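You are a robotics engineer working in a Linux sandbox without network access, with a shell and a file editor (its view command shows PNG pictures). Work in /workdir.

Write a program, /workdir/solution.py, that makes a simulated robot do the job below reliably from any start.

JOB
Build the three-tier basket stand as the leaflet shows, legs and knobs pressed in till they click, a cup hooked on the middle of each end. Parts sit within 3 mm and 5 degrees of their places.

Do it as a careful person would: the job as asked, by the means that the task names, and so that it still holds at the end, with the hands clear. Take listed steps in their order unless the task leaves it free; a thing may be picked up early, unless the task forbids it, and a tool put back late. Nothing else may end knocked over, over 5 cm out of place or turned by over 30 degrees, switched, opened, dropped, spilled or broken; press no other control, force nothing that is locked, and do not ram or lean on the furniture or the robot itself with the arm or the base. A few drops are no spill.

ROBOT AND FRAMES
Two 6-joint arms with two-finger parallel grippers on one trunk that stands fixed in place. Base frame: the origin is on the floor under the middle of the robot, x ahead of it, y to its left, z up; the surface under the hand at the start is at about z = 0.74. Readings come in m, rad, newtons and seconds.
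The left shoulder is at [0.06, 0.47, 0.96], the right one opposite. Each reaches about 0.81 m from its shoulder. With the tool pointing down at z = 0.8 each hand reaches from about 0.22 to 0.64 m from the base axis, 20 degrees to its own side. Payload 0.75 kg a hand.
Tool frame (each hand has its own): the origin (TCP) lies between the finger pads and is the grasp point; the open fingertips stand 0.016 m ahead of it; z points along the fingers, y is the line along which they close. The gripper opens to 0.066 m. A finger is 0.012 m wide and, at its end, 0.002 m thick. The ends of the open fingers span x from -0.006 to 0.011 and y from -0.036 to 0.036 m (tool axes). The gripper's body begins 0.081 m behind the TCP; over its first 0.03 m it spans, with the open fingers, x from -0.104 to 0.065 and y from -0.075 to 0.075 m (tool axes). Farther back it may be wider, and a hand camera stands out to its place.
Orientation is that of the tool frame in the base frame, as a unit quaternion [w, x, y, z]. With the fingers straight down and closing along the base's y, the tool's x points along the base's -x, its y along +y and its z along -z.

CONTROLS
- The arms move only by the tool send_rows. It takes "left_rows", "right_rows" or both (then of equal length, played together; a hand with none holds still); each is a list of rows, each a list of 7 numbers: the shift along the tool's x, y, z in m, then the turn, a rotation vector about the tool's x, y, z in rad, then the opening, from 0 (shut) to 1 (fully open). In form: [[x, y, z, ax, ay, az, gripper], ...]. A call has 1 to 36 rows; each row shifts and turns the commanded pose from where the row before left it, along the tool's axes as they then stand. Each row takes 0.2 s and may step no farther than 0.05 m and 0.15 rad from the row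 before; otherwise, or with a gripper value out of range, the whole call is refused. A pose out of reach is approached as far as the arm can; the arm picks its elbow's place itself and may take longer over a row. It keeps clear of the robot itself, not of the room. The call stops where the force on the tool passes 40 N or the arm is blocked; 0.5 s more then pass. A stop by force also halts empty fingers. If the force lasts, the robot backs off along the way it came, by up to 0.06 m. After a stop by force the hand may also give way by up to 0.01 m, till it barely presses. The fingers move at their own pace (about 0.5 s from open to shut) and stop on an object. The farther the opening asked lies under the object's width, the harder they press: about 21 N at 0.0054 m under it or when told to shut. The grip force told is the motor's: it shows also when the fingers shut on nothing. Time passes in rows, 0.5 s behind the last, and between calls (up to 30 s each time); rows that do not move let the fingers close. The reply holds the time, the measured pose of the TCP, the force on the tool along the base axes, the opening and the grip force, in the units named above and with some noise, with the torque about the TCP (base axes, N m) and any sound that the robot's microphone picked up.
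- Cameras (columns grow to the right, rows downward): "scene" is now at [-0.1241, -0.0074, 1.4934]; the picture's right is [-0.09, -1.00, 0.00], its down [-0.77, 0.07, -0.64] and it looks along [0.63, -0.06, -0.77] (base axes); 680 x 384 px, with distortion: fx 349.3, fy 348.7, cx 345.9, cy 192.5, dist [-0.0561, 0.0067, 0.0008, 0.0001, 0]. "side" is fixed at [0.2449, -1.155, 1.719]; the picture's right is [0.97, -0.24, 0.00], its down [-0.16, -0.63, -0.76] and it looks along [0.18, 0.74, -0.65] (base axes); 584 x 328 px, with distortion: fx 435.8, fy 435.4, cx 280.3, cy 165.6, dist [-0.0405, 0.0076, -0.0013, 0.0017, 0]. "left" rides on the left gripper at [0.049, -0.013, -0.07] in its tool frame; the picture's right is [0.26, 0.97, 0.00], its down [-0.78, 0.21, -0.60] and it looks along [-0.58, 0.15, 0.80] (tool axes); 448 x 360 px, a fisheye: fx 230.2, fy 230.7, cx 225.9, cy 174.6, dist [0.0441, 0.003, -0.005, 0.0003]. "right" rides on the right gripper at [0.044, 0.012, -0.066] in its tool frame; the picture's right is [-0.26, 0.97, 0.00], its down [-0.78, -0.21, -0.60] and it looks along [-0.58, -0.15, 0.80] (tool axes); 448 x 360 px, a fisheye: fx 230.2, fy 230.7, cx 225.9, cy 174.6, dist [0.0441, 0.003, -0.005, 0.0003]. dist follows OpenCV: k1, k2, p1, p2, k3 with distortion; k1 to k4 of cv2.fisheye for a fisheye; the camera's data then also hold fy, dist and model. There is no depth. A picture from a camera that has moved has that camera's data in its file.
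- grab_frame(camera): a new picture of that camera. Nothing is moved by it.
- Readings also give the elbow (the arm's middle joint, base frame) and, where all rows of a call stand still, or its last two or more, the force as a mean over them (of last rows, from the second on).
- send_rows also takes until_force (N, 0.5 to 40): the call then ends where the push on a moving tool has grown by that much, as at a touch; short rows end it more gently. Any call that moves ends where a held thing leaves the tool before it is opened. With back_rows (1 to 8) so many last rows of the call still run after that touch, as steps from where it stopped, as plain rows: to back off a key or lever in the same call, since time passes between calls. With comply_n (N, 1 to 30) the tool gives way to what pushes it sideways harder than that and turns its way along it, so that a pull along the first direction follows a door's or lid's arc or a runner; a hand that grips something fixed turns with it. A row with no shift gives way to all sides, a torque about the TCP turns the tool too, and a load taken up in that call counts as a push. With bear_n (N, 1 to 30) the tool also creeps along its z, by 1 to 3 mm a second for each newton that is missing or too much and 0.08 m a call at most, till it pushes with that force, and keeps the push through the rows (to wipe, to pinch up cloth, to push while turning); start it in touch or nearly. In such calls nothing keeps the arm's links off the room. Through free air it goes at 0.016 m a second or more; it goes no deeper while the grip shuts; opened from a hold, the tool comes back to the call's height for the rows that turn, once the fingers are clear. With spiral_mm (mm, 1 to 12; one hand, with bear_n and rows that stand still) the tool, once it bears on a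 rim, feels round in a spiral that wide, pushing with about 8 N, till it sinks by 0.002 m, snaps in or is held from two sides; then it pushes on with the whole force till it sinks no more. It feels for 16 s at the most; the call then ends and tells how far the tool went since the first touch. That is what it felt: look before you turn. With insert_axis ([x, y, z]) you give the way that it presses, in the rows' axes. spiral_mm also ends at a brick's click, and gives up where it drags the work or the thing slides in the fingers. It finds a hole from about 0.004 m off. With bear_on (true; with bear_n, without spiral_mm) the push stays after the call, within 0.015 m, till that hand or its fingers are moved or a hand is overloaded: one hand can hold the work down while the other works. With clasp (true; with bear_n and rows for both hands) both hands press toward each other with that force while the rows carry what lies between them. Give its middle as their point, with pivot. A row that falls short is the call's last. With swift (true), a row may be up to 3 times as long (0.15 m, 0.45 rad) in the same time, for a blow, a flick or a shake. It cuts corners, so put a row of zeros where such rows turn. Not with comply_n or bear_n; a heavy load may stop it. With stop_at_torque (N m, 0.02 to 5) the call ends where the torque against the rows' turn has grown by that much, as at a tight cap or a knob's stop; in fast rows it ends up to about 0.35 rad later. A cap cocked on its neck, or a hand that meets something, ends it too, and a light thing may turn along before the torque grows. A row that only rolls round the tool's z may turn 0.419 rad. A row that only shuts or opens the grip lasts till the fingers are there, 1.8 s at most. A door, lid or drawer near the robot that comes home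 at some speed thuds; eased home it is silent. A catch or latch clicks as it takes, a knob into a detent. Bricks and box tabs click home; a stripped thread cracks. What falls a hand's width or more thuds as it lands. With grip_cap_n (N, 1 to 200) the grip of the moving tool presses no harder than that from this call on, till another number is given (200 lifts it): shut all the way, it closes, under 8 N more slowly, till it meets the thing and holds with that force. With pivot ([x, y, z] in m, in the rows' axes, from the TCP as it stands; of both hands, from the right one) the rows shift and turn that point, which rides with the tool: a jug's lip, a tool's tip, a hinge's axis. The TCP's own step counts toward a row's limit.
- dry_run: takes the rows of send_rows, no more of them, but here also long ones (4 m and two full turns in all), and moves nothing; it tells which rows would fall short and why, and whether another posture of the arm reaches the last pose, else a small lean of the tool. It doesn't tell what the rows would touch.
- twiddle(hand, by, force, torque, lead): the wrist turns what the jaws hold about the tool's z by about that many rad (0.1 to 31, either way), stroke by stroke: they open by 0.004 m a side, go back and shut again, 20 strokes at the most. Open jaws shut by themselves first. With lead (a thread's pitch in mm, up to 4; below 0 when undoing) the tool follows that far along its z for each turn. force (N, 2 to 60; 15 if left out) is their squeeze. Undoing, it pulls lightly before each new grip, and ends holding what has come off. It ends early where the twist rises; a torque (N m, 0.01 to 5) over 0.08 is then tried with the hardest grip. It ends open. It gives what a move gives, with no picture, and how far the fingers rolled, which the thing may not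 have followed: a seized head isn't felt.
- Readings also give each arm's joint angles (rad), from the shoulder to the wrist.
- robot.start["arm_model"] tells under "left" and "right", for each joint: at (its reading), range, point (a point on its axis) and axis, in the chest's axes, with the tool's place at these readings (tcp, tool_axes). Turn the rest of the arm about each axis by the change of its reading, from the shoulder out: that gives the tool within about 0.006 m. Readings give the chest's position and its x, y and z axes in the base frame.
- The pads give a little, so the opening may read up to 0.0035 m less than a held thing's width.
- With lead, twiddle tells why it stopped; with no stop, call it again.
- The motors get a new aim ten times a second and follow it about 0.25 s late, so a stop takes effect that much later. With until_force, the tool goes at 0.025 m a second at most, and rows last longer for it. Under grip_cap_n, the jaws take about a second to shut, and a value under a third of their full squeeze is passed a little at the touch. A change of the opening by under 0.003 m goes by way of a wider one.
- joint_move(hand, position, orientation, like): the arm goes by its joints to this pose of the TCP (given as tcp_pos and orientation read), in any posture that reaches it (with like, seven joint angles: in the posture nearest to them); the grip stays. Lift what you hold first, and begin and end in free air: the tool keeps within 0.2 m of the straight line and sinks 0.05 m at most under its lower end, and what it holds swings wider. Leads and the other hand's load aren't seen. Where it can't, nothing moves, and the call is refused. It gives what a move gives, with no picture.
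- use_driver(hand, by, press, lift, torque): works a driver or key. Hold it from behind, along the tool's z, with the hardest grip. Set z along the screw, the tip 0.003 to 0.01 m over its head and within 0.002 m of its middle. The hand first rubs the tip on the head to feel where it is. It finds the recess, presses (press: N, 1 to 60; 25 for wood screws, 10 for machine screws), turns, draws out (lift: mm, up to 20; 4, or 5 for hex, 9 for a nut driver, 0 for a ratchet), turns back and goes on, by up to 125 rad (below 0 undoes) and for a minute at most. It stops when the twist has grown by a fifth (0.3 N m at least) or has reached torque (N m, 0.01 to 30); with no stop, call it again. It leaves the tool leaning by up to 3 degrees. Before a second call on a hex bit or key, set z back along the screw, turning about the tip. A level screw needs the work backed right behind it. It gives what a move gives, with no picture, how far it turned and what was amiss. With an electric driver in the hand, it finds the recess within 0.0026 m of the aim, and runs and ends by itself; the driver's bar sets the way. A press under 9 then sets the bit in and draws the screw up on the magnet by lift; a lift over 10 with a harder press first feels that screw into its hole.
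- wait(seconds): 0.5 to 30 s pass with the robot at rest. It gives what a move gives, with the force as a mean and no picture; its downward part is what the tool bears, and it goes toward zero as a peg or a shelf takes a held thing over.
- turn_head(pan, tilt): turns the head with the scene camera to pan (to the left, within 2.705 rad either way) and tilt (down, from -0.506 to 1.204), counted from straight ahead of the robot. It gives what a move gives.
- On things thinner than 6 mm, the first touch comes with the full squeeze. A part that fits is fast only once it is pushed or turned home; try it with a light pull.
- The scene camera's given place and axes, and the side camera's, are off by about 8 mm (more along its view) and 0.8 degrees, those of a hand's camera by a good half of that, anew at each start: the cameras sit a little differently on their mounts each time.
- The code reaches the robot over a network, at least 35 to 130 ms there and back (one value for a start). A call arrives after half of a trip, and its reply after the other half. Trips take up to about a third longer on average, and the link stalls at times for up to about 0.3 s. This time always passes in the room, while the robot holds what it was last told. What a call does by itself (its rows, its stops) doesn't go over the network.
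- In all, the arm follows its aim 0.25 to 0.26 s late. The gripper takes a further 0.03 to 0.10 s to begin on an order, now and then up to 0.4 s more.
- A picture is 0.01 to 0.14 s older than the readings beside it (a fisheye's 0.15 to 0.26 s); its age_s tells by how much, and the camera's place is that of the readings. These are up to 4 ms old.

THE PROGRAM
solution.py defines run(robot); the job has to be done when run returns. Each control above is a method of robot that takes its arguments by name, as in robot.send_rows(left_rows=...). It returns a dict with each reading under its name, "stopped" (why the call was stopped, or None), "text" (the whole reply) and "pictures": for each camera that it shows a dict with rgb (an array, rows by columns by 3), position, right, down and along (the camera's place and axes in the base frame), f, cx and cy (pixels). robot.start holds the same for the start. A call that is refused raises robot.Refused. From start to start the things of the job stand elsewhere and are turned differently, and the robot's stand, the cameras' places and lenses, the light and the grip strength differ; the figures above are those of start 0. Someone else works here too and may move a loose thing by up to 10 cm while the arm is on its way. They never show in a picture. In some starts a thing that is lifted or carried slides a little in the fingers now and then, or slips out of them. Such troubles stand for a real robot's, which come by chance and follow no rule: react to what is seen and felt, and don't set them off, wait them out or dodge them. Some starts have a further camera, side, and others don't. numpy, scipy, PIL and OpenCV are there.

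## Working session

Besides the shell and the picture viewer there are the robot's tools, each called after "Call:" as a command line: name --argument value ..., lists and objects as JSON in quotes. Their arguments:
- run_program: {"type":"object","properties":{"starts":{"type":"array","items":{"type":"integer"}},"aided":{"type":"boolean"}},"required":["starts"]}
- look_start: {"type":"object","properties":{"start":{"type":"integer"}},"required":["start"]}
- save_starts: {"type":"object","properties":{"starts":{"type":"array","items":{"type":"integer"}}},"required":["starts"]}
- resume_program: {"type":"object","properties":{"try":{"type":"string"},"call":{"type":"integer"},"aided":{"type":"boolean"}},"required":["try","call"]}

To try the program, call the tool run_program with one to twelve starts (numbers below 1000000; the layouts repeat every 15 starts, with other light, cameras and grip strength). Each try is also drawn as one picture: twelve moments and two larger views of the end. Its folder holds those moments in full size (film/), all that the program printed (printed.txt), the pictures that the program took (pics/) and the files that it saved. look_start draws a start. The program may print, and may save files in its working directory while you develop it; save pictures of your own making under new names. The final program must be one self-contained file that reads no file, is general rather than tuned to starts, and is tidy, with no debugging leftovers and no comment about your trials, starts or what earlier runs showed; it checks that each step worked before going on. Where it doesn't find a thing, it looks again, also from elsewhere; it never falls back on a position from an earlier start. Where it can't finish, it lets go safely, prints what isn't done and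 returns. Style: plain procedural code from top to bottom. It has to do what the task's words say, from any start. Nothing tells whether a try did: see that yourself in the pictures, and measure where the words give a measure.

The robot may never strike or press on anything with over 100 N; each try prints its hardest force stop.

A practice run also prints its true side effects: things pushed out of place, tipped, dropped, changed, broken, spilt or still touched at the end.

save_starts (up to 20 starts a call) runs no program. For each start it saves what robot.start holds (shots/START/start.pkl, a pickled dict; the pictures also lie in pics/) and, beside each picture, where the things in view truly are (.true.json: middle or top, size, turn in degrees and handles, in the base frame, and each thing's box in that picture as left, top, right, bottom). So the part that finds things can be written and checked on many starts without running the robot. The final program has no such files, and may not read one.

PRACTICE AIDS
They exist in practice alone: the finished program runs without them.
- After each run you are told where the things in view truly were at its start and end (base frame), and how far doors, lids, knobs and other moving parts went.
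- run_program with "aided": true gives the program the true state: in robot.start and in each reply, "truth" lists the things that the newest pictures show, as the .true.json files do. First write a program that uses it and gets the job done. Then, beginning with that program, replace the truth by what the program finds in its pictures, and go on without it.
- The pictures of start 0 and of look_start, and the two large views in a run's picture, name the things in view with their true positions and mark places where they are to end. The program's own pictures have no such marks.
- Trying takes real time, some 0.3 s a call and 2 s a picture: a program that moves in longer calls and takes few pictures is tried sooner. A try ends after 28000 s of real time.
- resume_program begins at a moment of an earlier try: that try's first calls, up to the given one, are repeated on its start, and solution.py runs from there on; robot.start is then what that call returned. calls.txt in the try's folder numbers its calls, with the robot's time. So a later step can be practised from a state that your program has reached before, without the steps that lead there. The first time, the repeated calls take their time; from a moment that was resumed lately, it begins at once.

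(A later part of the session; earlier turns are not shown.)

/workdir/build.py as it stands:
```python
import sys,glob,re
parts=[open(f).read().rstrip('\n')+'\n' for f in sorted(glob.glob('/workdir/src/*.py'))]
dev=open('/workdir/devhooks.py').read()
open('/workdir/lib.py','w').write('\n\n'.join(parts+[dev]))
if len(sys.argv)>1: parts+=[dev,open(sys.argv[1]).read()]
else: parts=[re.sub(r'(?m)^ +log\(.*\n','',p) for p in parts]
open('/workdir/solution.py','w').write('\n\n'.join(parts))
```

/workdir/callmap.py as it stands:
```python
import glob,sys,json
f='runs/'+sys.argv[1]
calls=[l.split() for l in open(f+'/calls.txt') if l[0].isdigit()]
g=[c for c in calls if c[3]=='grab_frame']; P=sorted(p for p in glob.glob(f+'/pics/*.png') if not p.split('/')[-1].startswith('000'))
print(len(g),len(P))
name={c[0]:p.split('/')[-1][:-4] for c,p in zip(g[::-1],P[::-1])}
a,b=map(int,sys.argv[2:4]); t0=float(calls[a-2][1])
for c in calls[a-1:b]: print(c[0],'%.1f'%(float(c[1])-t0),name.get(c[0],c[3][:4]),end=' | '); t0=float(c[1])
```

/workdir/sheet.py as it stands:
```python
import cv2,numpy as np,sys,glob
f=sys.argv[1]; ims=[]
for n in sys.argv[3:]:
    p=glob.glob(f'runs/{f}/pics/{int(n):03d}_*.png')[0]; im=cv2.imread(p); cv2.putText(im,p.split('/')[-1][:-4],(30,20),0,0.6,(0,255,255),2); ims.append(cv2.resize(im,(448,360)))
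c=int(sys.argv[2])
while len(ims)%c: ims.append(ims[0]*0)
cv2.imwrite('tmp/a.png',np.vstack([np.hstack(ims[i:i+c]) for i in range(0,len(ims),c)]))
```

Call:
resume_program --try "055_start96" --call 454 --aided false

```text
start 96: the program ran to its end; ended at 941 s after 116 calls; force stops 0; side effects: none; picture: runs/063_start96/film.png
truly, at the start (base frame, m): yellow tier basket middle [0.346, 0.241, 0.766], turned -168.0 degrees; green tier basket middle [0.297, -0.367, 0.766], turned 90.0 degrees; hook-on cup middle [0.5, -0.429, 0.771], turned -22.0 degrees; hook-on cup middle [0.643, 0.283, 0.762], turned 125.0 degrees; push-in leg middle [0.515, 0.085, 0.793], turned -90.0 degrees; push-in leg middle [0.515, 0.132, 0.793], turned -90.0 degrees; push-in leg middle [0.515, 0.179, 0.793], turned -90.0 degrees; push-in leg middle [0.515, 0.226, 0.793], turned -90.0 degrees; push-in leg middle [0.515, -0.205, 0.793], turned -90.0 degrees; push-in leg middle [0.515, -0.252, 0.793], turned -90.0 degrees; push-in leg middle [0.515, -0.299, 0.793], turned -90.0 degrees; push-in leg middle [0.515, -0.346, 0.793], turned -90.0 degrees; corner knob middle [0.399, 0.068, 0.764], turned 28.0 degrees; corner knob middle [0.467, -0.276, 0.764], turned -53.0 degrees; corner knob middle [0.559, 0.119, 0.764], turned -99.0 degrees; corner knob middle [0.401, -0.375, 0.764], turned 115.0 degrees
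truly, at the end (base frame, m): yellow tier basket middle [0.453, -0.06, 0.862], turned 89.0 degrees; green tier basket middle [0.452, -0.06, 0.957], turned -91.0 degrees; hook-on cup middle [0.45, -0.175, 0.955], turned -91.0 degrees; hook-on cup middle [0.455, 0.055, 0.955], turned 89.0 degrees; push-in leg middle [0.515, 0.029, 0.815], turned -52.0 degrees; push-in leg middle [0.394, 0.032, 0.815], turned -62.0 degrees; push-in leg middle [0.515, 0.029, 0.91], turned -162.0 degrees; push-in leg middle [0.394, 0.032, 0.91], turned -92.0 degrees; push-in leg middle [0.39, -0.149, 0.815], turned -93.0 degrees; push-in leg middle [0.511, -0.152, 0.815], turned -103.0 degrees; push-in leg middle [0.39, -0.149, 0.91], turned -35.0 degrees; push-in leg middle [0.511, -0.152, 0.91], turned -142.0 degrees; corner knob middle [0.394, 0.032, 0.978], turned 17.0 degrees; corner knob middle [0.511, -0.152, 0.978], turned -104.0 degrees; corner knob middle [0.515, 0.029, 0.978], turned -52.0 degrees; corner knob middle [0.39, -0.149, 0.978], turned -147.0 degrees
FAKE pop
27 Again, since the knob has come loose.
FAKE snap
40 Again, since the knob has clicked in where it stood.
end call 116 t 940.9 cpu 11 MB 168
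```

```bash
cd /workdir && python3 build.py && python3 unused.py && mkdir -p old/v064 && cp solution.py old/v064/ && cp -r src old/v064/ && diff old/v060/solution.py solution.py
```

```text
unused top ['run']
dups []
begin shadows {'robot'}
solid UNDEFINED {'hollow'}
run shadows {'robot'}
long lines 0 of 2302 129
1759a1760,1770
> def leave_clicked(arm, place):
>     """Lets go of a part that has clicked into its place, and listens whether it stays in."""
>     part = arm.held
>     part.fitted = True
>     let_go(arm, place, 3)
>     if "snap" not in heard:
>         part.fitted = False
>         raise Setback("the %s has come loose" % part.name)
>     heard.clear()
> 
> 
1785d1795
<     heard.clear()
1801a1812,1816
>     for place in open_seats():
>         if "snap" in heard and apart(place, part.pose) < 0.01:
>             leave_clicked(arm, place)
>             raise Setback("the %s has clicked in where it stood" % part.name)
>     heard.clear()
2035,2039c2050
<     part.fitted = True
<     let_go(arm, seat(basket, corner), 3)
<     if "snap" not in heard:
<         part.fitted = False
<         raise Setback("the %s has come loose" % part.name)
---
>     leave_clicked(arm, seat(basket, corner))
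```

Call:
run_program --starts '[135,136,137,138,139,140,141,142,143,144,145,146]' --aided false

```text
start 135: the program ran to its end; ended at 984 s after 610 calls; force stops 0; side effects: none; picture: runs/064_start135/film.png
truly, at the start (base frame, m): yellow tier basket middle [0.403, 0.241, 0.766], turned -47.0 degrees; green tier basket middle [0.41, -0.365, 0.766], turned -90.0 degrees; hook-on cup middle [0.509, -0.568, 0.762], turned -168.0 degrees; hook-on cup middle [0.662, 0.276, 0.762], turned -15.0 degrees; push-in leg middle [0.565, 0.035, 0.793], turned -90.0 degrees; push-in leg middle [0.565, 0.082, 0.793], turned -90.0 degrees; push-in leg middle [0.565, 0.129, 0.793], turned -90.0 degrees; push-in leg middle [0.565, 0.176, 0.793], turned -90.0 degrees; push-in leg middle [0.565, -0.255, 0.793], turned -90.0 degrees; push-in leg middle [0.565, -0.302, 0.793], turned -90.0 degrees; push-in leg middle [0.565, -0.349, 0.793], turned -90.0 degrees; push-in leg middle [0.565, -0.396, 0.793], turned -90.0 degrees; corner knob middle [0.597, -0.101, 0.764], turned -158.0 degrees; corner knob middle [0.311, -0.243, 0.764], turned -24.0 degrees; corner knob middle [0.448, 0.022, 0.764], turned -152.0 degrees; corner knob middle [0.401, -0.062, 0.764], turned 9.0 degrees
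truly, at the end (base frame, m): yellow tier basket middle [0.508, -0.106, 0.862], turned -89.0 degrees; green tier basket middle [0.508, -0.105, 0.957], turned 91.0 degrees; hook-on cup middle [0.51, -0.22, 0.955], turned -89.0 degrees; hook-on cup middle [0.505, 0.01, 0.955], turned 91.0 degrees; push-in leg middle [0.567, -0.014, 0.815], turned -118.0 degrees; push-in leg middle [0.446, -0.017, 0.815], turned -68.0 degrees; push-in leg middle [0.446, -0.016, 0.91], turned -95.0 degrees; push-in leg middle [0.567, -0.014, 0.91], turned -58.0 degrees; push-in leg middle [0.449, -0.198, 0.815], turned -110.0 degrees; push-in leg middle [0.57, -0.195, 0.815], turned -109.0 degrees; push-in leg middle [0.57, -0.195, 0.91], turned 11.0 degrees; push-in leg middle [0.449, -0.197, 0.91], turned -39.0 degrees; corner knob middle [0.57, -0.195, 0.978], turned -136.0 degrees; corner knob middle [0.449, -0.197, 0.978], turned 162.0 degrees; corner knob middle [0.567, -0.014, 0.978], turned -114.0 degrees; corner knob middle [0.446, -0.016, 0.978], turned 70.0 degrees
Done: finding the parts.
Done: making room.
Done: the lower legs.
Done: the yellow basket.
Done: the upper legs.
Done: the green basket.
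Done: the knobs.
Done: the first cup.
Done: the second cup.

start 136: the program ran to its end; ended at 1055 s after 632 calls; force stops 0; side effects: none; picture: runs/064_start136/film.png
truly, at the start (base frame, m): yellow tier basket middle [0.41, 0.145, 0.766], turned -90.0 degrees; green tier basket middle [0.392, -0.332, 0.766], turned 12.0 degrees; hook-on cup middle [0.557, -0.58, 0.762], turned -173.0 degrees; hook-on cup middle [0.548, 0.298, 0.767], turned -43.0 degrees; push-in leg middle [0.565, 0.035, 0.793], turned -90.0 degrees; push-in leg middle [0.565, 0.082, 0.793], turned -90.0 degrees; push-in leg middle [0.565, 0.129, 0.793], turned -90.0 degrees; push-in leg middle [0.565, 0.176, 0.793], turned -90.0 degrees; push-in leg middle [0.565, -0.255, 0.793], turned -90.0 degrees; push-in leg middle [0.565, -0.302, 0.793], turned -90.0 degrees; push-in leg middle [0.565, -0.349, 0.793], turned -90.0 degrees; push-in leg middle [0.565, -0.396, 0.793], turned -90.0 degrees; corner knob middle [0.35, -0.105, 0.764], turned 98.0 degrees; corner knob middle [0.303, 0.129, 0.755], turned 156.0 degrees; corner knob middle [0.294, -0.065, 0.755], turned 50.0 degrees; corner knob middle [0.378, -0.142, 0.764], turned 16.0 degrees
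truly, at the end (base frame, m): yellow tier basket middle [0.501, -0.113, 0.862], turned -91.0 degrees; green tier basket middle [0.501, -0.113, 0.957], turned -91.0 degrees; hook-on cup middle [0.5, -0.228, 0.955], turned -91.0 degrees; hook-on cup middle [0.502, 0.002, 0.955], turned 89.0 degrees; push-in leg middle [0.563, -0.024, 0.815], turned -120.0 degrees; push-in leg middle [0.442, -0.022, 0.815], turned -63.0 degrees; push-in leg middle [0.442, -0.022, 0.91], turned -110.0 degrees; push-in leg middle [0.563, -0.024, 0.91], turned -60.0 degrees; push-in leg middle [0.56, -0.205, 0.815], turned -9.0 degrees; push-in leg middle [0.439, -0.203, 0.815], turned -122.0 degrees; push-in leg middle [0.56, -0.205, 0.91], turned 20.0 degrees; push-in leg middle [0.439, -0.203, 0.91], turned -40.0 degrees; corner knob middle [0.439, -0.203, 0.978], turned 108.0 degrees; corner knob middle [0.563, -0.023, 0.978], turned -115.0 degrees; corner knob middle [0.442, -0.022, 0.978], turned 70.0 degrees; corner knob middle [0.56, -0.204, 0.978], turned 46.0 degrees
Done: finding the parts.
Done: making room.
Done: the lower legs.
Done: the yellow basket.
Done: the upper legs.
Done: the green basket.
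Again, since the knob has come loose.
Done: the knobs.
Done: the first cup.
Done: the second cup.

start 137: the program ran to its end; ended at 1024 s after 619 calls; force stops 0; side effects: none; picture: runs/064_start137/film.png
truly, at the start (base frame, m): yellow tier basket middle [0.373, 0.116, 0.766], turned 88.0 degrees; green tier basket middle [0.391, -0.454, 0.766], turned -175.0 degrees; hook-on cup middle [0.366, -0.256, 0.771], turned -36.0 degrees; hook-on cup middle [0.522, 0.359, 0.762], turned 54.0 degrees; push-in leg middle [0.565, 0.035, 0.793], turned -90.0 degrees; push-in leg middle [0.565, 0.082, 0.793], turned -90.0 degrees; push-in leg middle [0.565, 0.129, 0.793], turned -90.0 degrees; push-in leg middle [0.565, 0.176, 0.793], turned -90.0 degrees; push-in leg middle [0.565, -0.255, 0.793], turned -90.0 degrees; push-in leg middle [0.565, -0.302, 0.793], turned -90.0 degrees; push-in leg middle [0.565, -0.349, 0.793], turned -90.0 degrees; push-in leg middle [0.565, -0.396, 0.793], turned -90.0 degrees; corner knob middle [0.304, -0.229, 0.755], turned 17.0 degrees; corner knob middle [0.604, -0.243, 0.764], turned 11.0 degrees; corner knob middle [0.389, -0.163, 0.764], turned -36.0 degrees; corner knob middle [0.481, 0.044, 0.764], turned -155.0 degrees
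truly, at the end (base frame, m): yellow tier basket middle [0.496, -0.108, 0.862], turned 89.0 degrees; green tier basket middle [0.496, -0.108, 0.957], turned -92.0 degrees; hook-on cup middle [0.492, -0.223, 0.955], turned -92.0 degrees; hook-on cup middle [0.499, 0.007, 0.955], turned 88.0 degrees; push-in leg middle [0.558, -0.02, 0.815], turned -122.0 degrees; push-in leg middle [0.437, -0.017, 0.815], turned -62.0 degrees; push-in leg middle [0.558, -0.019, 0.91], turned -143.0 degrees; push-in leg middle [0.438, -0.016, 0.91], turned -99.0 degrees; push-in leg middle [0.554, -0.2, 0.815], turned -10.0 degrees; push-in leg middle [0.433, -0.198, 0.815], turned -122.0 degrees; push-in leg middle [0.433, -0.197, 0.91], turned -51.0 degrees; push-in leg middle [0.554, -0.2, 0.91], turned -121.0 degrees; corner knob middle [0.433, -0.197, 0.978], turned -4.0 degrees; corner knob middle [0.554, -0.2, 0.978], turned -72.0 degrees; corner knob middle [0.438, -0.016, 0.978], turned 42.0 degrees; corner knob middle [0.559, -0.019, 0.978], turned -13.0 degrees
Done: finding the parts.
Done: making room.
Done: the lower legs.
Done: the yellow basket.
Again, since the leg missed its hole.
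Done: the upper legs.
Done: the green basket.
Again, since the knob isn't where it was.
Again, since the knob isn't where it was.
Done: the knobs.
Done: the first cup.
Done: the second cup.

start 138: the program ran to its end; ended at 1074 s after 628 calls; force stops 0; side effects: none; picture: runs/064_start138/film.png
truly, at the start (base frame, m): yellow tier basket middle [0.418, 0.218, 0.766], turned 81.0 degrees; green tier basket middle [0.41, -0.353, 0.766], turned 139.0 degrees; hook-on cup middle [0.615, -0.459, 0.762], turned -48.0 degrees; hook-on cup middle [0.675, 0.354, 0.762], turned -82.0 degrees; push-in leg middle [0.565, 0.085, 0.793], turned -90.0 degrees; push-in leg middle [0.565, 0.132, 0.793], turned -90.0 degrees; push-in leg middle [0.565, 0.179, 0.793], turned -90.0 degrees; push-in leg middle [0.565, 0.226, 0.793], turned -90.0 degrees; push-in leg middle [0.565, -0.205, 0.793], turned -90.0 degrees; push-in leg middle [0.565, -0.252, 0.793], turned -90.0 degrees; push-in leg middle [0.565, -0.299, 0.793], turned -90.0 degrees; push-in leg middle [0.565, -0.346, 0.793], turned -90.0 degrees; corner knob middle [0.299, 0.166, 0.755], turned 67.0 degrees; corner knob middle [0.331, 0.066, 0.764], turned -176.0 degrees; corner knob middle [0.3, 0.117, 0.755], turned -5.0 degrees; corner knob middle [0.608, -0.057, 0.764], turned -64.0 degrees
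truly, at the end (base frame, m): yellow tier basket middle [0.506, -0.063, 0.862], turned 91.0 degrees; green tier basket middle [0.506, -0.063, 0.957], turned -89.0 degrees; hook-on cup middle [0.508, -0.178, 0.955], turned -89.0 degrees; hook-on cup middle [0.504, 0.052, 0.955], turned 91.0 degrees; push-in leg middle [0.564, 0.028, 0.815], turned -128.0 degrees; push-in leg middle [0.444, 0.026, 0.815], turned -59.0 degrees; push-in leg middle [0.444, 0.026, 0.91], turned -93.0 degrees; push-in leg middle [0.565, 0.029, 0.91], turned -59.0 degrees; push-in leg middle [0.447, -0.155, 0.815], turned -108.0 degrees; push-in leg middle [0.568, -0.153, 0.815], turned -109.0 degrees; push-in leg middle [0.568, -0.152, 0.91], turned 13.0 degrees; push-in leg middle [0.447, -0.155, 0.91], turned -39.0 degrees; corner knob middle [0.444, 0.026, 0.978], turned 108.0 degrees; corner knob middle [0.448, -0.155, 0.978], turned 104.0 degrees; corner knob middle [0.565, 0.029, 0.978], turned 126.0 degrees; corner knob middle [0.568, -0.152, 0.978], turned 127.0 degrees
Done: finding the parts.
Done: making room.
Done: the lower legs.
Done: the yellow basket.
Done: the upper legs.
Done: the green basket.
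Done: the knobs.
Done: the first cup.
Done: the second cup.

start 139: the program ran to its end; ended at 915 s after 583 calls; force stops 0; side effects: none; picture: runs/064_start139/film.png
truly, at the start (base frame, m): yellow tier basket middle [0.36, 0.095, 0.766], turned -90.0 degrees; green tier basket middle [0.308, -0.488, 0.766], turned -90.0 degrees; hook-on cup middle [0.542, -0.593, 0.762], turned 23.0 degrees; hook-on cup middle [0.517, 0.209, 0.771], turned -67.0 degrees; push-in leg middle [0.515, -0.015, 0.793], turned -90.0 degrees; push-in leg middle [0.515, 0.032, 0.793], turned -90.0 degrees; push-in leg middle [0.515, 0.079, 0.793], turned -90.0 degrees; push-in leg middle [0.515, 0.126, 0.793], turned -90.0 degrees; push-in leg middle [0.515, -0.305, 0.793], turned -90.0 degrees; push-in leg middle [0.515, -0.352, 0.793], turned -90.0 degrees; push-in leg middle [0.515, -0.399, 0.793], turned -90.0 degrees; push-in leg middle [0.515, -0.446, 0.793], turned -90.0 degrees; corner knob middle [0.46, 0.067, 0.764], turned -117.0 degrees; corner knob middle [0.263, -0.114, 0.764], turned 16.0 degrees; corner knob middle [0.467, -0.384, 0.764], turned 4.0 degrees; corner knob middle [0.336, -0.125, 0.764], turned -16.0 degrees
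truly, at the end (base frame, m): yellow tier basket middle [0.449, -0.161, 0.862], turned -90.0 degrees; green tier basket middle [0.449, -0.16, 0.957], turned 90.0 degrees; hook-on cup middle [0.448, -0.275, 0.955], turned -90.0 degrees; hook-on cup middle [0.449, -0.045, 0.955], turned 90.0 degrees; push-in leg middle [0.509, -0.071, 0.815], turned -100.0 degrees; push-in leg middle [0.388, -0.07, 0.815], turned -71.0 degrees; push-in leg middle [0.388, -0.07, 0.91], turned -106.0 degrees; push-in leg middle [0.509, -0.07, 0.91], turned -69.0 degrees; push-in leg middle [0.509, -0.252, 0.815], turned -10.0 degrees; push-in leg middle [0.388, -0.251, 0.815], turned -140.0 degrees; push-in leg middle [0.509, -0.251, 0.91], turned 19.0 degrees; push-in leg middle [0.388, -0.251, 0.91], turned -39.0 degrees; corner knob middle [0.51, -0.07, 0.978], turned 164.0 degrees; corner knob middle [0.389, -0.07, 0.978], turned -23.0 degrees; corner knob middle [0.509, -0.251, 0.978], turned 34.0 degrees; corner knob middle [0.388, -0.251, 0.978], turned 105.0 degrees
Done: finding the parts.
Done: making room.
Done: the lower legs.
Done: the yellow basket.
Done: the upper legs.
Done: the green basket.
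Done: the knobs.
Done: the first cup.
Done: the second cup.

start 140: the program ran to its end; ended at 1213 s after 731 calls; force stops 0; side effects: none; picture: runs/064_start140/film.png
truly, at the start (base frame, m): yellow tier basket middle [0.396, 0.298, 0.766], turned 118.0 degrees; green tier basket middle [0.41, -0.265, 0.766], turned -90.0 degrees; hook-on cup middle [0.52, -0.4, 0.77], turned -167.0 degrees; hook-on cup middle [0.638, 0.363, 0.767], turned -77.0 degrees; push-in leg middle [0.565, 0.135, 0.793], turned -90.0 degrees; push-in leg middle [0.565, 0.182, 0.793], turned -90.0 degrees; push-in leg middle [0.565, 0.229, 0.793], turned -90.0 degrees; push-in leg middle [0.565, 0.276, 0.793], turned -90.0 degrees; push-in leg middle [0.565, -0.155, 0.793], turned -90.0 degrees; push-in leg middle [0.565, -0.202, 0.793], turned -90.0 degrees; push-in leg middle [0.565, -0.249, 0.793], turned -90.0 degrees; push-in leg middle [0.565, -0.296, 0.793], turned -90.0 degrees; corner knob middle [0.298, -0.229, 0.755], turned 8.0 degrees; corner knob middle [0.29, 0.13, 0.755], turned 24.0 degrees; corner knob middle [0.522, 0.131, 0.764], turned -115.0 degrees; corner knob middle [0.51, -0.142, 0.764], turned 161.0 degrees
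truly, at the end (base frame, m): yellow tier basket middle [0.491, -0.005, 0.862], turned 89.0 degrees; green tier basket middle [0.491, -0.005, 0.957], turned 89.0 degrees; hook-on cup middle [0.49, -0.12, 0.955], turned -91.0 degrees; hook-on cup middle [0.492, 0.11, 0.955], turned 89.0 degrees; push-in leg middle [0.553, 0.084, 0.815], turned -173.0 degrees; push-in leg middle [0.432, 0.086, 0.815], turned -70.0 degrees; push-in leg middle [0.432, 0.086, 0.91], turned -122.0 degrees; push-in leg middle [0.553, 0.085, 0.91], turned -71.0 degrees; push-in leg middle [0.429, -0.095, 0.815], turned -89.0 degrees; push-in leg middle [0.55, -0.097, 0.815], turned -121.0 degrees; push-in leg middle [0.55, -0.096, 0.91], turned -15.0 degrees; push-in leg middle [0.429, -0.095, 0.91], turned -60.0 degrees; corner knob middle [0.429, -0.094, 0.978], turned -162.0 degrees; corner knob middle [0.432, 0.087, 0.978], turned -167.0 degrees; corner knob middle [0.553, 0.085, 0.978], turned 133.0 degrees; corner knob middle [0.55, -0.096, 0.978], turned 92.0 degrees
Done: finding the parts.
Done: making room.
Done: the lower legs.
Done: the yellow basket.
Done: the upper legs.
Again, since the green basket missed a leg.
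Done: the green basket.
Again, since the knob isn't where it was.
Done: the knobs.
Done: the first cup.
Done: the second cup.

start 141: the program ran to its end; ended at 1183 s after 734 calls; force stops 0; side effects: none; picture: runs/064_start141/film.png
truly, at the start (base frame, m): yellow tier basket middle [0.346, 0.241, 0.766], turned -168.0 degrees; green tier basket middle [0.297, -0.367, 0.766], turned 90.0 degrees; hook-on cup middle [0.5, -0.429, 0.771], turned -22.0 degrees; hook-on cup middle [0.643, 0.283, 0.762], turned 125.0 degrees; push-in leg middle [0.515, 0.085, 0.793], turned -90.0 degrees; push-in leg middle [0.515, 0.132, 0.793], turned -90.0 degrees; push-in leg middle [0.515, 0.179, 0.793], turned -90.0 degrees; push-in leg middle [0.515, 0.226, 0.793], turned -90.0 degrees; push-in leg middle [0.515, -0.205, 0.793], turned -90.0 degrees; push-in leg middle [0.515, -0.252, 0.793], turned -90.0 degrees; push-in leg middle [0.515, -0.299, 0.793], turned -90.0 degrees; push-in leg middle [0.515, -0.346, 0.793], turned -90.0 degrees; corner knob middle [0.399, 0.068, 0.764], turned 28.0 degrees; corner knob middle [0.467, -0.276, 0.764], turned -53.0 degrees; corner knob middle [0.559, 0.119, 0.764], turned -99.0 degrees; corner knob middle [0.401, -0.375, 0.764], turned 115.0 degrees
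truly, at the end (base frame, m): yellow tier basket middle [0.449, -0.063, 0.862], turned 91.0 degrees; green tier basket middle [0.449, -0.063, 0.957], turned -89.0 degrees; hook-on cup middle [0.449, -0.178, 0.955], turned -89.0 degrees; hook-on cup middle [0.448, 0.052, 0.955], turned 91.0 degrees; push-in leg middle [0.509, 0.028, 0.815], turned -50.0 degrees; push-in leg middle [0.388, 0.028, 0.815], turned -60.0 degrees; push-in leg middle [0.388, 0.027, 0.91], turned -109.0 degrees; push-in leg middle [0.509, 0.028, 0.91], turned -60.0 degrees; push-in leg middle [0.51, -0.153, 0.815], turned -11.0 degrees; push-in leg middle [0.389, -0.153, 0.815], turned -130.0 degrees; push-in leg middle [0.51, -0.153, 0.91], turned 20.0 degrees; push-in leg middle [0.389, -0.154, 0.91], turned -108.0 degrees; corner knob middle [0.387, 0.027, 0.978], turned 8.0 degrees; corner knob middle [0.51, -0.153, 0.978], turned -112.0 degrees; corner knob middle [0.508, 0.028, 0.978], turned 0.0 degrees; corner knob middle [0.389, -0.154, 0.978], turned -135.0 degrees
Done: finding the parts.
Done: making room.
Done: the lower legs.
Again, since the yellow basket missed a leg.
Done: the yellow basket.
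Done: the upper legs.
Done: the green basket.
Again, since the left arm was stopped: stopped in row 13 (left hand): the held thing left the tool; the commanded pose is now the measured one.
Done: the knobs.
Done: the first cup.
Done: the second cup.

start 142: the program ran to its end; ended at 981 s after 598 calls; force stops 0; side effects: none; picture: runs/064_start142/film.png
truly, at the start (base frame, m): yellow tier basket middle [0.403, 0.351, 0.766], turned -103.0 degrees; green tier basket middle [0.41, -0.265, 0.766], turned -90.0 degrees; hook-on cup middle [0.476, -0.464, 0.762], turned -29.0 degrees; hook-on cup middle [0.545, 0.353, 0.771], turned -71.0 degrees; push-in leg middle [0.565, 0.135, 0.793], turned -90.0 degrees; push-in leg middle [0.565, 0.182, 0.793], turned -90.0 degrees; push-in leg middle [0.565, 0.229, 0.793], turned -90.0 degrees; push-in leg middle [0.565, 0.276, 0.793], turned -90.0 degrees; push-in leg middle [0.565, -0.155, 0.793], turned -90.0 degrees; push-in leg middle [0.565, -0.202, 0.793], turned -90.0 degrees; push-in leg middle [0.565, -0.249, 0.793], turned -90.0 degrees; push-in leg middle [0.565, -0.296, 0.793], turned -90.0 degrees; corner knob middle [0.365, 0.194, 0.764], turned 115.0 degrees; corner knob middle [0.315, 0.072, 0.764], turned -18.0 degrees; corner knob middle [0.399, 0.063, 0.764], turned -30.0 degrees; corner knob middle [0.397, 0.105, 0.764], turned -169.0 degrees
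truly, at the end (base frame, m): yellow tier basket middle [0.499, -0.01, 0.862], turned 89.0 degrees; green tier basket middle [0.499, -0.01, 0.957], turned 89.0 degrees; hook-on cup middle [0.498, -0.125, 0.955], turned -91.0 degrees; hook-on cup middle [0.502, 0.105, 0.955], turned 89.0 degrees; push-in leg middle [0.561, 0.079, 0.815], turned -162.0 degrees; push-in leg middle [0.44, 0.081, 0.815], turned -71.0 degrees; push-in leg middle [0.561, 0.08, 0.91], turned -161.0 degrees; push-in leg middle [0.44, 0.082, 0.91], turned -120.0 degrees; push-in leg middle [0.558, -0.102, 0.815], turned -11.0 degrees; push-in leg middle [0.437, -0.1, 0.815], turned -131.0 degrees; push-in leg middle [0.438, -0.099, 0.91], turned -65.0 degrees; push-in leg middle [0.559, -0.101, 0.91], turned -110.0 degrees; corner knob middle [0.44, 0.081, 0.978], turned 133.0 degrees; corner knob middle [0.438, -0.1, 0.978], turned -110.0 degrees; corner knob middle [0.559, -0.101, 0.978], turned -31.0 degrees; corner knob middle [0.561, 0.08, 0.978], turned -178.0 degrees
Done: finding the parts.
Done: making room.
Done: the lower legs.
Done: the yellow basket.
Done: the upper legs.
Done: the green basket.
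Done: the knobs.
Done: the first cup.
Done: the second cup.

start 143: the program ran to its end; ended at 880 s after 556 calls; force stops 0; side effects: none; picture: runs/064_start143/film.png
truly, at the start (base frame, m): yellow tier basket middle [0.366, 0.145, 0.766], turned -172.0 degrees; green tier basket middle [0.332, -0.436, 0.766], turned 95.0 degrees; hook-on cup middle [0.543, -0.534, 0.771], turned -113.0 degrees; hook-on cup middle [0.376, 0.295, 0.762], turned 26.0 degrees; push-in leg middle [0.515, -0.015, 0.793], turned -90.0 degrees; push-in leg middle [0.515, 0.032, 0.793], turned -90.0 degrees; push-in leg middle [0.515, 0.079, 0.793], turned -90.0 degrees; push-in leg middle [0.515, 0.126, 0.793], turned -90.0 degrees; push-in leg middle [0.515, -0.305, 0.793], turned -90.0 degrees; push-in leg middle [0.515, -0.352, 0.793], turned -90.0 degrees; push-in leg middle [0.515, -0.399, 0.793], turned -90.0 degrees; push-in leg middle [0.515, -0.446, 0.793], turned -90.0 degrees; corner knob middle [0.472, 0.005, 0.764], turned -109.0 degrees; corner knob middle [0.33, -0.254, 0.764], turned 85.0 degrees; corner knob middle [0.278, -0.162, 0.764], turned 61.0 degrees; corner knob middle [0.353, -0.11, 0.764], turned 56.0 degrees
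truly, at the end (base frame, m): yellow tier basket middle [0.448, -0.158, 0.862], turned 92.0 degrees; green tier basket middle [0.448, -0.157, 0.957], turned -88.0 degrees; hook-on cup middle [0.452, -0.272, 0.955], turned -88.0 degrees; hook-on cup middle [0.444, -0.042, 0.955], turned 92.0 degrees; push-in leg middle [0.505, -0.065, 0.815], turned -98.0 degrees; push-in leg middle [0.384, -0.07, 0.815], turned -68.0 degrees; push-in leg middle [0.384, -0.069, 0.91], turned -104.0 degrees; push-in leg middle [0.505, -0.065, 0.91], turned -38.0 degrees; push-in leg middle [0.511, -0.246, 0.815], turned -7.0 degrees; push-in leg middle [0.391, -0.25, 0.815], turned -138.0 degrees; push-in leg middle [0.512, -0.246, 0.91], turned 13.0 degrees; push-in leg middle [0.391, -0.25, 0.91], turned -77.0 degrees; corner knob middle [0.505, -0.065, 0.978], turned -77.0 degrees; corner knob middle [0.512, -0.246, 0.978], turned 109.0 degrees; corner knob middle [0.391, -0.25, 0.978], turned 83.0 degrees; corner knob middle [0.385, -0.069, 0.978], turned 129.0 degrees
Done: finding the parts.
Done: making room.
Done: the lower legs.
Done: the yellow basket.
Done: the upper legs.
Done: the green basket.
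Done: the knobs.
Done: the first cup.
Done: the second cup.

start 144: the program ran to its end; ended at 805 s after 450 calls; force stops 0; side effects: tr leg2 is still touched; picture: runs/064_start144/film.png
truly, at the start (base frame, m): yellow tier basket middle [0.469, 0.213, 0.766], turned 104.0 degrees; green tier basket middle [0.449, -0.404, 0.766], turned -124.0 degrees; hook-on cup middle [0.639, -0.572, 0.765], turned 105.0 degrees; hook-on cup middle [0.483, 0.038, 0.771], turned 110.0 degrees; push-in leg middle [0.615, -0.015, 0.793], turned -90.0 degrees; push-in leg middle [0.615, 0.032, 0.793], turned -90.0 degrees; push-in leg middle [0.615, 0.079, 0.793], turned -90.0 degrees; push-in leg middle [0.615, 0.126, 0.793], turned -90.0 degrees; push-in leg middle [0.615, -0.305, 0.793], turned -90.0 degrees; push-in leg middle [0.615, -0.352, 0.793], turned -90.0 degrees; push-in leg middle [0.615, -0.399, 0.793], turned -90.0 degrees; push-in leg middle [0.615, -0.446, 0.793], turned -90.0 degrees; corner knob middle [0.448, -0.156, 0.764], turned 0.0 degrees; corner knob middle [0.369, -0.01, 0.764], turned 167.0 degrees; corner knob middle [0.35, 0.056, 0.755], turned 147.0 degrees; corner knob middle [0.454, -0.064, 0.764], turned -144.0 degrees
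truly, at the end (base frame, m): yellow tier basket middle [0.546, -0.157, 0.862], turned 91.0 degrees; green tier basket middle [0.449, -0.404, 0.766], turned -124.0 degrees; hook-on cup middle [0.637, -0.568, 0.762], turned 103.0 degrees; hook-on cup middle [0.483, 0.038, 0.771], turned 110.0 degrees; push-in leg middle [0.605, -0.066, 0.815], turned -68.0 degrees; push-in leg middle [0.484, -0.068, 0.815], turned -150.0 degrees; push-in leg middle [0.107, 0.013, 0.149], turned -22.0 degrees; push-in leg middle [0.605, -0.065, 0.91], turned -69.0 degrees; push-in leg middle [0.488, -0.249, 0.815], turned -77.0 degrees; push-in leg middle [0.609, -0.247, 0.815], turned -149.0 degrees; push-in leg middle [0.609, -0.246, 0.91], turned -9.0 degrees; push-in leg middle [0.488, -0.249, 0.91], turned -58.0 degrees; corner knob middle [0.448, -0.156, 0.764], turned 0.0 degrees; corner knob middle [0.369, -0.01, 0.764], turned 167.0 degrees; corner knob middle [0.35, 0.056, 0.755], turned 147.0 degrees; corner knob middle [0.454, -0.064, 0.764], turned -144.0 degrees
Done: finding the parts.
Done: making room.
Done: the lower legs.
Done: the yellow basket.
Again, since the leg missed its hole.
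Again, since the left arm was stopped: stopped in row 1 (left hand): the held thing left the tool; the commanded pose is now the measured one.
Stopped, since a leg isn't to be found. Not done: the upper legs, the green basket, the knobs, the first cup, the second cup.

start 145: the program ran to its end; ended at 1328 s after 765 calls; force stops 0; side effects: none; picture: runs/064_start145/film.png
truly, at the start (base frame, m): yellow tier basket middle [0.356, 0.213, 0.766], turned -97.0 degrees; green tier basket middle [0.401, -0.415, 0.766], turned 7.0 degrees; hook-on cup middle [0.709, -0.418, 0.762], turned 124.0 degrees; hook-on cup middle [0.524, 0.237, 0.771], turned -65.0 degrees; push-in leg middle [0.565, 0.035, 0.793], turned -90.0 degrees; push-in leg middle [0.565, 0.082, 0.793], turned -90.0 degrees; push-in leg middle [0.565, 0.129, 0.793], turned -90.0 degrees; push-in leg middle [0.565, 0.176, 0.793], turned -90.0 degrees; push-in leg middle [0.565, -0.255, 0.793], turned -90.0 degrees; push-in leg middle [0.565, -0.302, 0.793], turned -90.0 degrees; push-in leg middle [0.565, -0.349, 0.793], turned -90.0 degrees; push-in leg middle [0.565, -0.396, 0.793], turned -90.0 degrees; corner knob middle [0.464, -0.25, 0.764], turned 123.0 degrees; corner knob middle [0.375, 0.068, 0.764], turned -136.0 degrees; corner knob middle [0.304, -0.036, 0.755], turned -62.0 degrees; corner knob middle [0.443, 0.081, 0.764], turned -171.0 degrees
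truly, at the end (base frame, m): yellow tier basket middle [0.502, -0.108, 0.862], turned 89.0 degrees; green tier basket middle [0.502, -0.108, 0.957], turned 89.0 degrees; hook-on cup middle [0.5, -0.223, 0.955], turned -91.0 degrees; hook-on cup middle [0.504, 0.007, 0.955], turned 89.0 degrees; push-in leg middle [0.564, -0.019, 0.815], turned -121.0 degrees; push-in leg middle [0.443, -0.017, 0.815], turned -82.0 degrees; push-in leg middle [0.443, -0.017, 0.91], turned -110.0 degrees; push-in leg middle [0.564, -0.018, 0.91], turned -30.0 degrees; push-in leg middle [0.561, -0.2, 0.815], turned -10.0 degrees; push-in leg middle [0.44, -0.198, 0.815], turned -121.0 degrees; push-in leg middle [0.561, -0.199, 0.91], turned 18.0 degrees; push-in leg middle [0.44, -0.198, 0.91], turned -31.0 degrees; corner knob middle [0.561, -0.199, 0.978], turned 43.0 degrees; corner knob middle [0.443, -0.016, 0.978], turned -117.0 degrees; corner knob middle [0.44, -0.197, 0.978], turned 48.0 degrees; corner knob middle [0.564, -0.018, 0.978], turned -79.0 degrees
Done: finding the parts.
Done: making room.
Done: the lower legs.
Done: the yellow basket.
Done: the upper legs.
Done: the green basket.
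Again, since the knob isn't where it was.
Again, since the knob isn't where it was.
Again, since the fingers missed the knob.
Again, since the fingers missed the knob.
Again, since the knob isn't where it was.
Again, since the knob isn't where it was.
Done: the knobs.
Done: the first cup.
Done: the second cup.

start 146: the program ran to its end; ended at 943 s after 588 calls; force stops 0; side effects: none; picture: runs/064_start146/film.png
truly, at the start (base frame, m): yellow tier basket middle [0.41, 0.145, 0.766], turned -90.0 degrees; green tier basket middle [0.403, -0.34, 0.766], turned 97.0 degrees; hook-on cup middle [0.541, -0.474, 0.771], turned 38.0 degrees; hook-on cup middle [0.524, 0.29, 0.768], turned -17.0 degrees; push-in leg middle [0.565, 0.035, 0.793], turned -90.0 degrees; push-in leg middle [0.565, 0.082, 0.793], turned -90.0 degrees; push-in leg middle [0.565, 0.129, 0.793], turned -90.0 degrees; push-in leg middle [0.565, 0.176, 0.793], turned -90.0 degrees; push-in leg middle [0.565, -0.255, 0.793], turned -90.0 degrees; push-in leg middle [0.565, -0.302, 0.793], turned -90.0 degrees; push-in leg middle [0.565, -0.349, 0.793], turned -90.0 degrees; push-in leg middle [0.565, -0.396, 0.793], turned -90.0 degrees; corner knob middle [0.287, 0.069, 0.755], turned 90.0 degrees; corner knob middle [0.526, -0.326, 0.764], turned -80.0 degrees; corner knob middle [0.301, 0.102, 0.755], turned 169.0 degrees; corner knob middle [0.317, -0.156, 0.764], turned -178.0 degrees
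truly, at the end (base frame, m): yellow tier basket middle [0.495, -0.105, 0.862], turned -91.0 degrees; green tier basket middle [0.495, -0.105, 0.957], turned -91.0 degrees; hook-on cup middle [0.491, -0.22, 0.955], turned -91.0 degrees; hook-on cup middle [0.497, 0.01, 0.955], turned 89.0 degrees; push-in leg middle [0.557, -0.016, 0.815], turned -120.0 degrees; push-in leg middle [0.436, -0.013, 0.815], turned -62.0 degrees; push-in leg middle [0.557, -0.016, 0.91], turned -151.0 degrees; push-in leg middle [0.436, -0.013, 0.91], turned -130.0 degrees; push-in leg middle [0.432, -0.194, 0.815], turned -102.0 degrees; push-in leg middle [0.553, -0.197, 0.815], turned -122.0 degrees; push-in leg middle [0.432, -0.194, 0.91], turned -42.0 degrees; push-in leg middle [0.553, -0.197, 0.91], turned -122.0 degrees; corner knob middle [0.437, -0.013, 0.978], turned 69.0 degrees; corner knob middle [0.553, -0.197, 0.978], turned -41.0 degrees; corner knob middle [0.557, -0.016, 0.978], turned -94.0 degrees; corner knob middle [0.432, -0.194, 0.978], turned 160.0 degrees
Done: finding the parts.
Done: making room.
Done: the lower legs.
Done: the yellow basket.
Again, since the leg missed its hole.
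Done: the upper legs.
Done: the green basket.
Done: the knobs.
Done: the first cup.
Done: the second cup.
```

```bash
cd /workdir; python3 callmap.py 064_start144 255 400
```

```text
112 112
255 1.7 send | 256 0.0 292_right | 257 1.3 send | 258 1.1 send | 259 1.0 send | 260 0.9 send | 261 0.9 send | 262 1.0 send | 263 0.9 send | 264 1.0 send | 265 0.9 send | 266 1.2 send | 267 1.1 send | 268 1.4 send | 269 2.1 send | 270 3.5 send | 271 1.2 send | 272 4.7 send | 273 0.0 310_left | 274 2.0 send | 275 0.9 send | 276 1.2 send | 277 1.1 send | 278 1.0 send | 279 0.9 send | 280 1.3 send | 281 2.4 send | 282 0.0 320_left | 283 4.8 send | 284 0.1 322_left | 285 3.3 send | 286 0.0 324_left | 287 2.1 send | 288 1.3 send | 289 2.2 send | 290 0.9 send | 291 1.1 send | 292 1.0 send | 293 0.9 send | 294 2.0 send | 295 1.9 send | 296 1.4 send | 297 2.9 send | 298 4.8 send | 299 3.4 send | 300 0.1 339_right | 301 2.0 send | 302 0.9 send | 303 1.2 send | 304 0.9 send | 305 1.0 send | 306 1.1 send | 307 1.4 send | 308 2.3 send | 309 0.1 348_right | 310 4.0 send | 311 0.1 351_right | 312 2.7 send | 313 0.0 353_right | 314 1.1 send | 315 1.1 send | 316 1.0 send | 317 0.9 send | 318 1.0 send | 319 0.9 send | 320 0.9 send | 321 1.0 send | 322 0.9 send | 323 1.4 send | 324 2.1 send | 325 3.2 send | 326 1.3 send | 327 4.4 send | 328 0.0 368_left | 329 2.0 send | 330 1.2 send | 331 1.1 send | 332 1.2 send | 333 1.1 send | 334 1.2 send | 335 1.3 send | 336 2.6 send | 337 0.0 378_left | 338 3.0 send | 339 0.1 380_left | 340 4.5 send | 341 0.0 382_left | 342 5.0 send | 343 0.0 384_left | 344 4.4 send | 345 1.1 turn | 346 1.0 wait | 347 0.0 388_scene | 348 4.9 send | 349 0.0 390_left | 350 1.7 send | 351 0.0 392_left | 352 1.1 send | 353 1.0 send | 354 0.9 send | 355 1.2 send | 356 1.2 send | 357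 1.9 send | 358 1.2 send | 359 3.9 send | 360 1.0 send | 361 1.0 send | 362 4.5 send | 363 1.2 send | 364 1.1 send | 365 5.2 send | 366 0.9 send | 367 1.0 send | 368 1.9 send | 369 2.0 send | 370 2.4 send | 371 0.1 413_left | 372 4.5 send | 373 0.0 415_left | 374 5.0 send | 375 0.0 417_left | 376 4.5 send | 377 1.1 turn | 378 1.0 wait | 379 0.1 421_scene | 380 4.6 send | 381 0.1 423_left | 382 3.2 send | 383 0.1 425_left | 384 1.2 send | 385 0.7 join | 386 4.8 send | 387 1.3 send | 388 3.7 send | 389 0.0 431_right | 390 2.3 send | 391 0.1 433_right | 392 3.5 send | 393 0.0 435_right | 394 3.0 send | 395 0.1 437_right | 396 14.2 send | 397 0.0 440_right | 398 2.7 send | 399 0.1 442_right | 400 2.7 send | 
```

View /workdir/runs/064_start144/film.png

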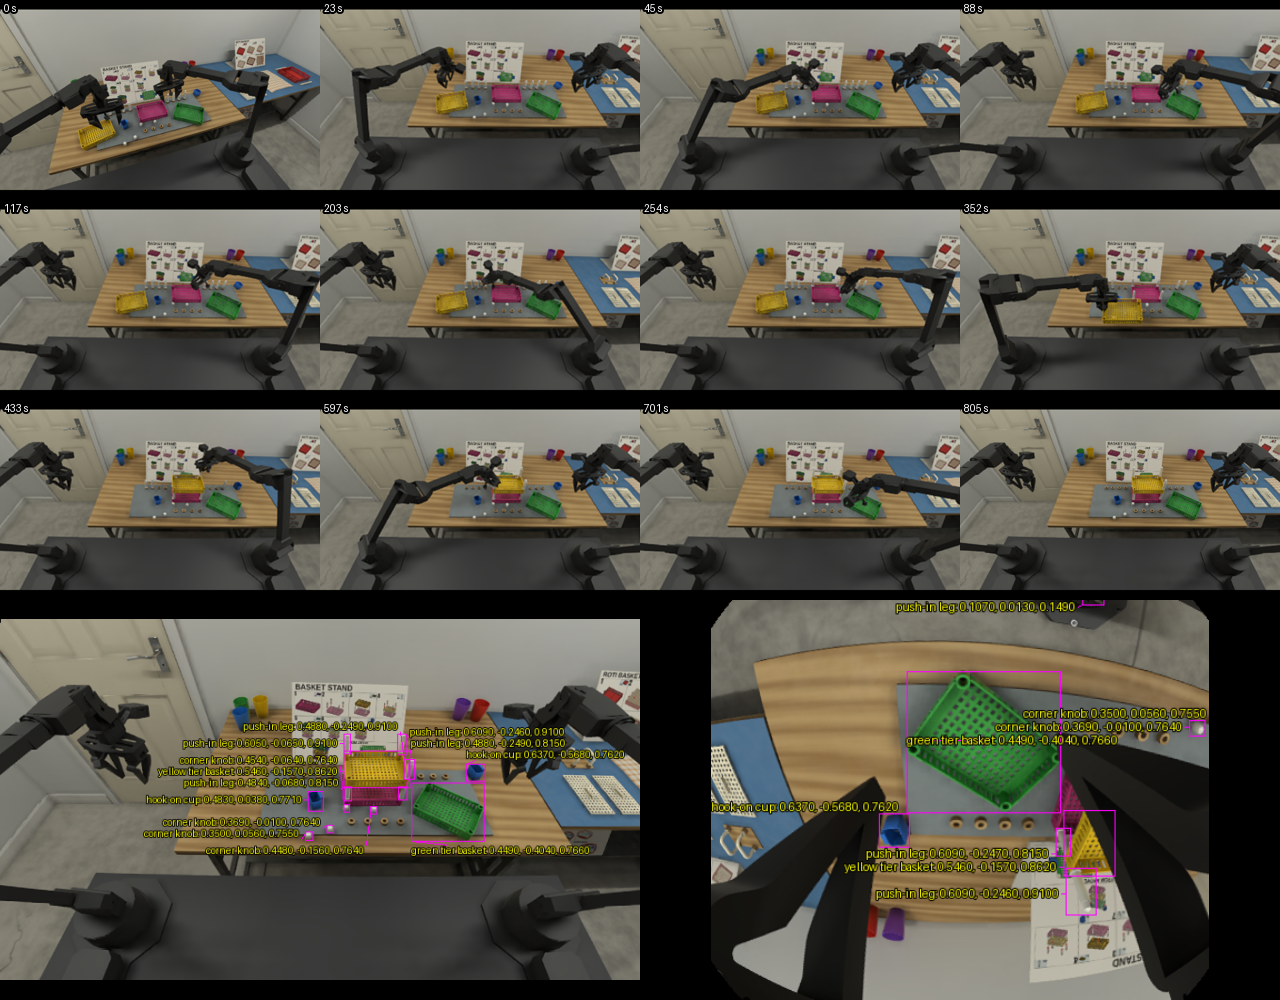

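```bash
cd /workdir && python3 sheet.py 064_start144 4 368 378 380 382 384 390 392 413 415 417 423 425
```

```text
(no output)
```

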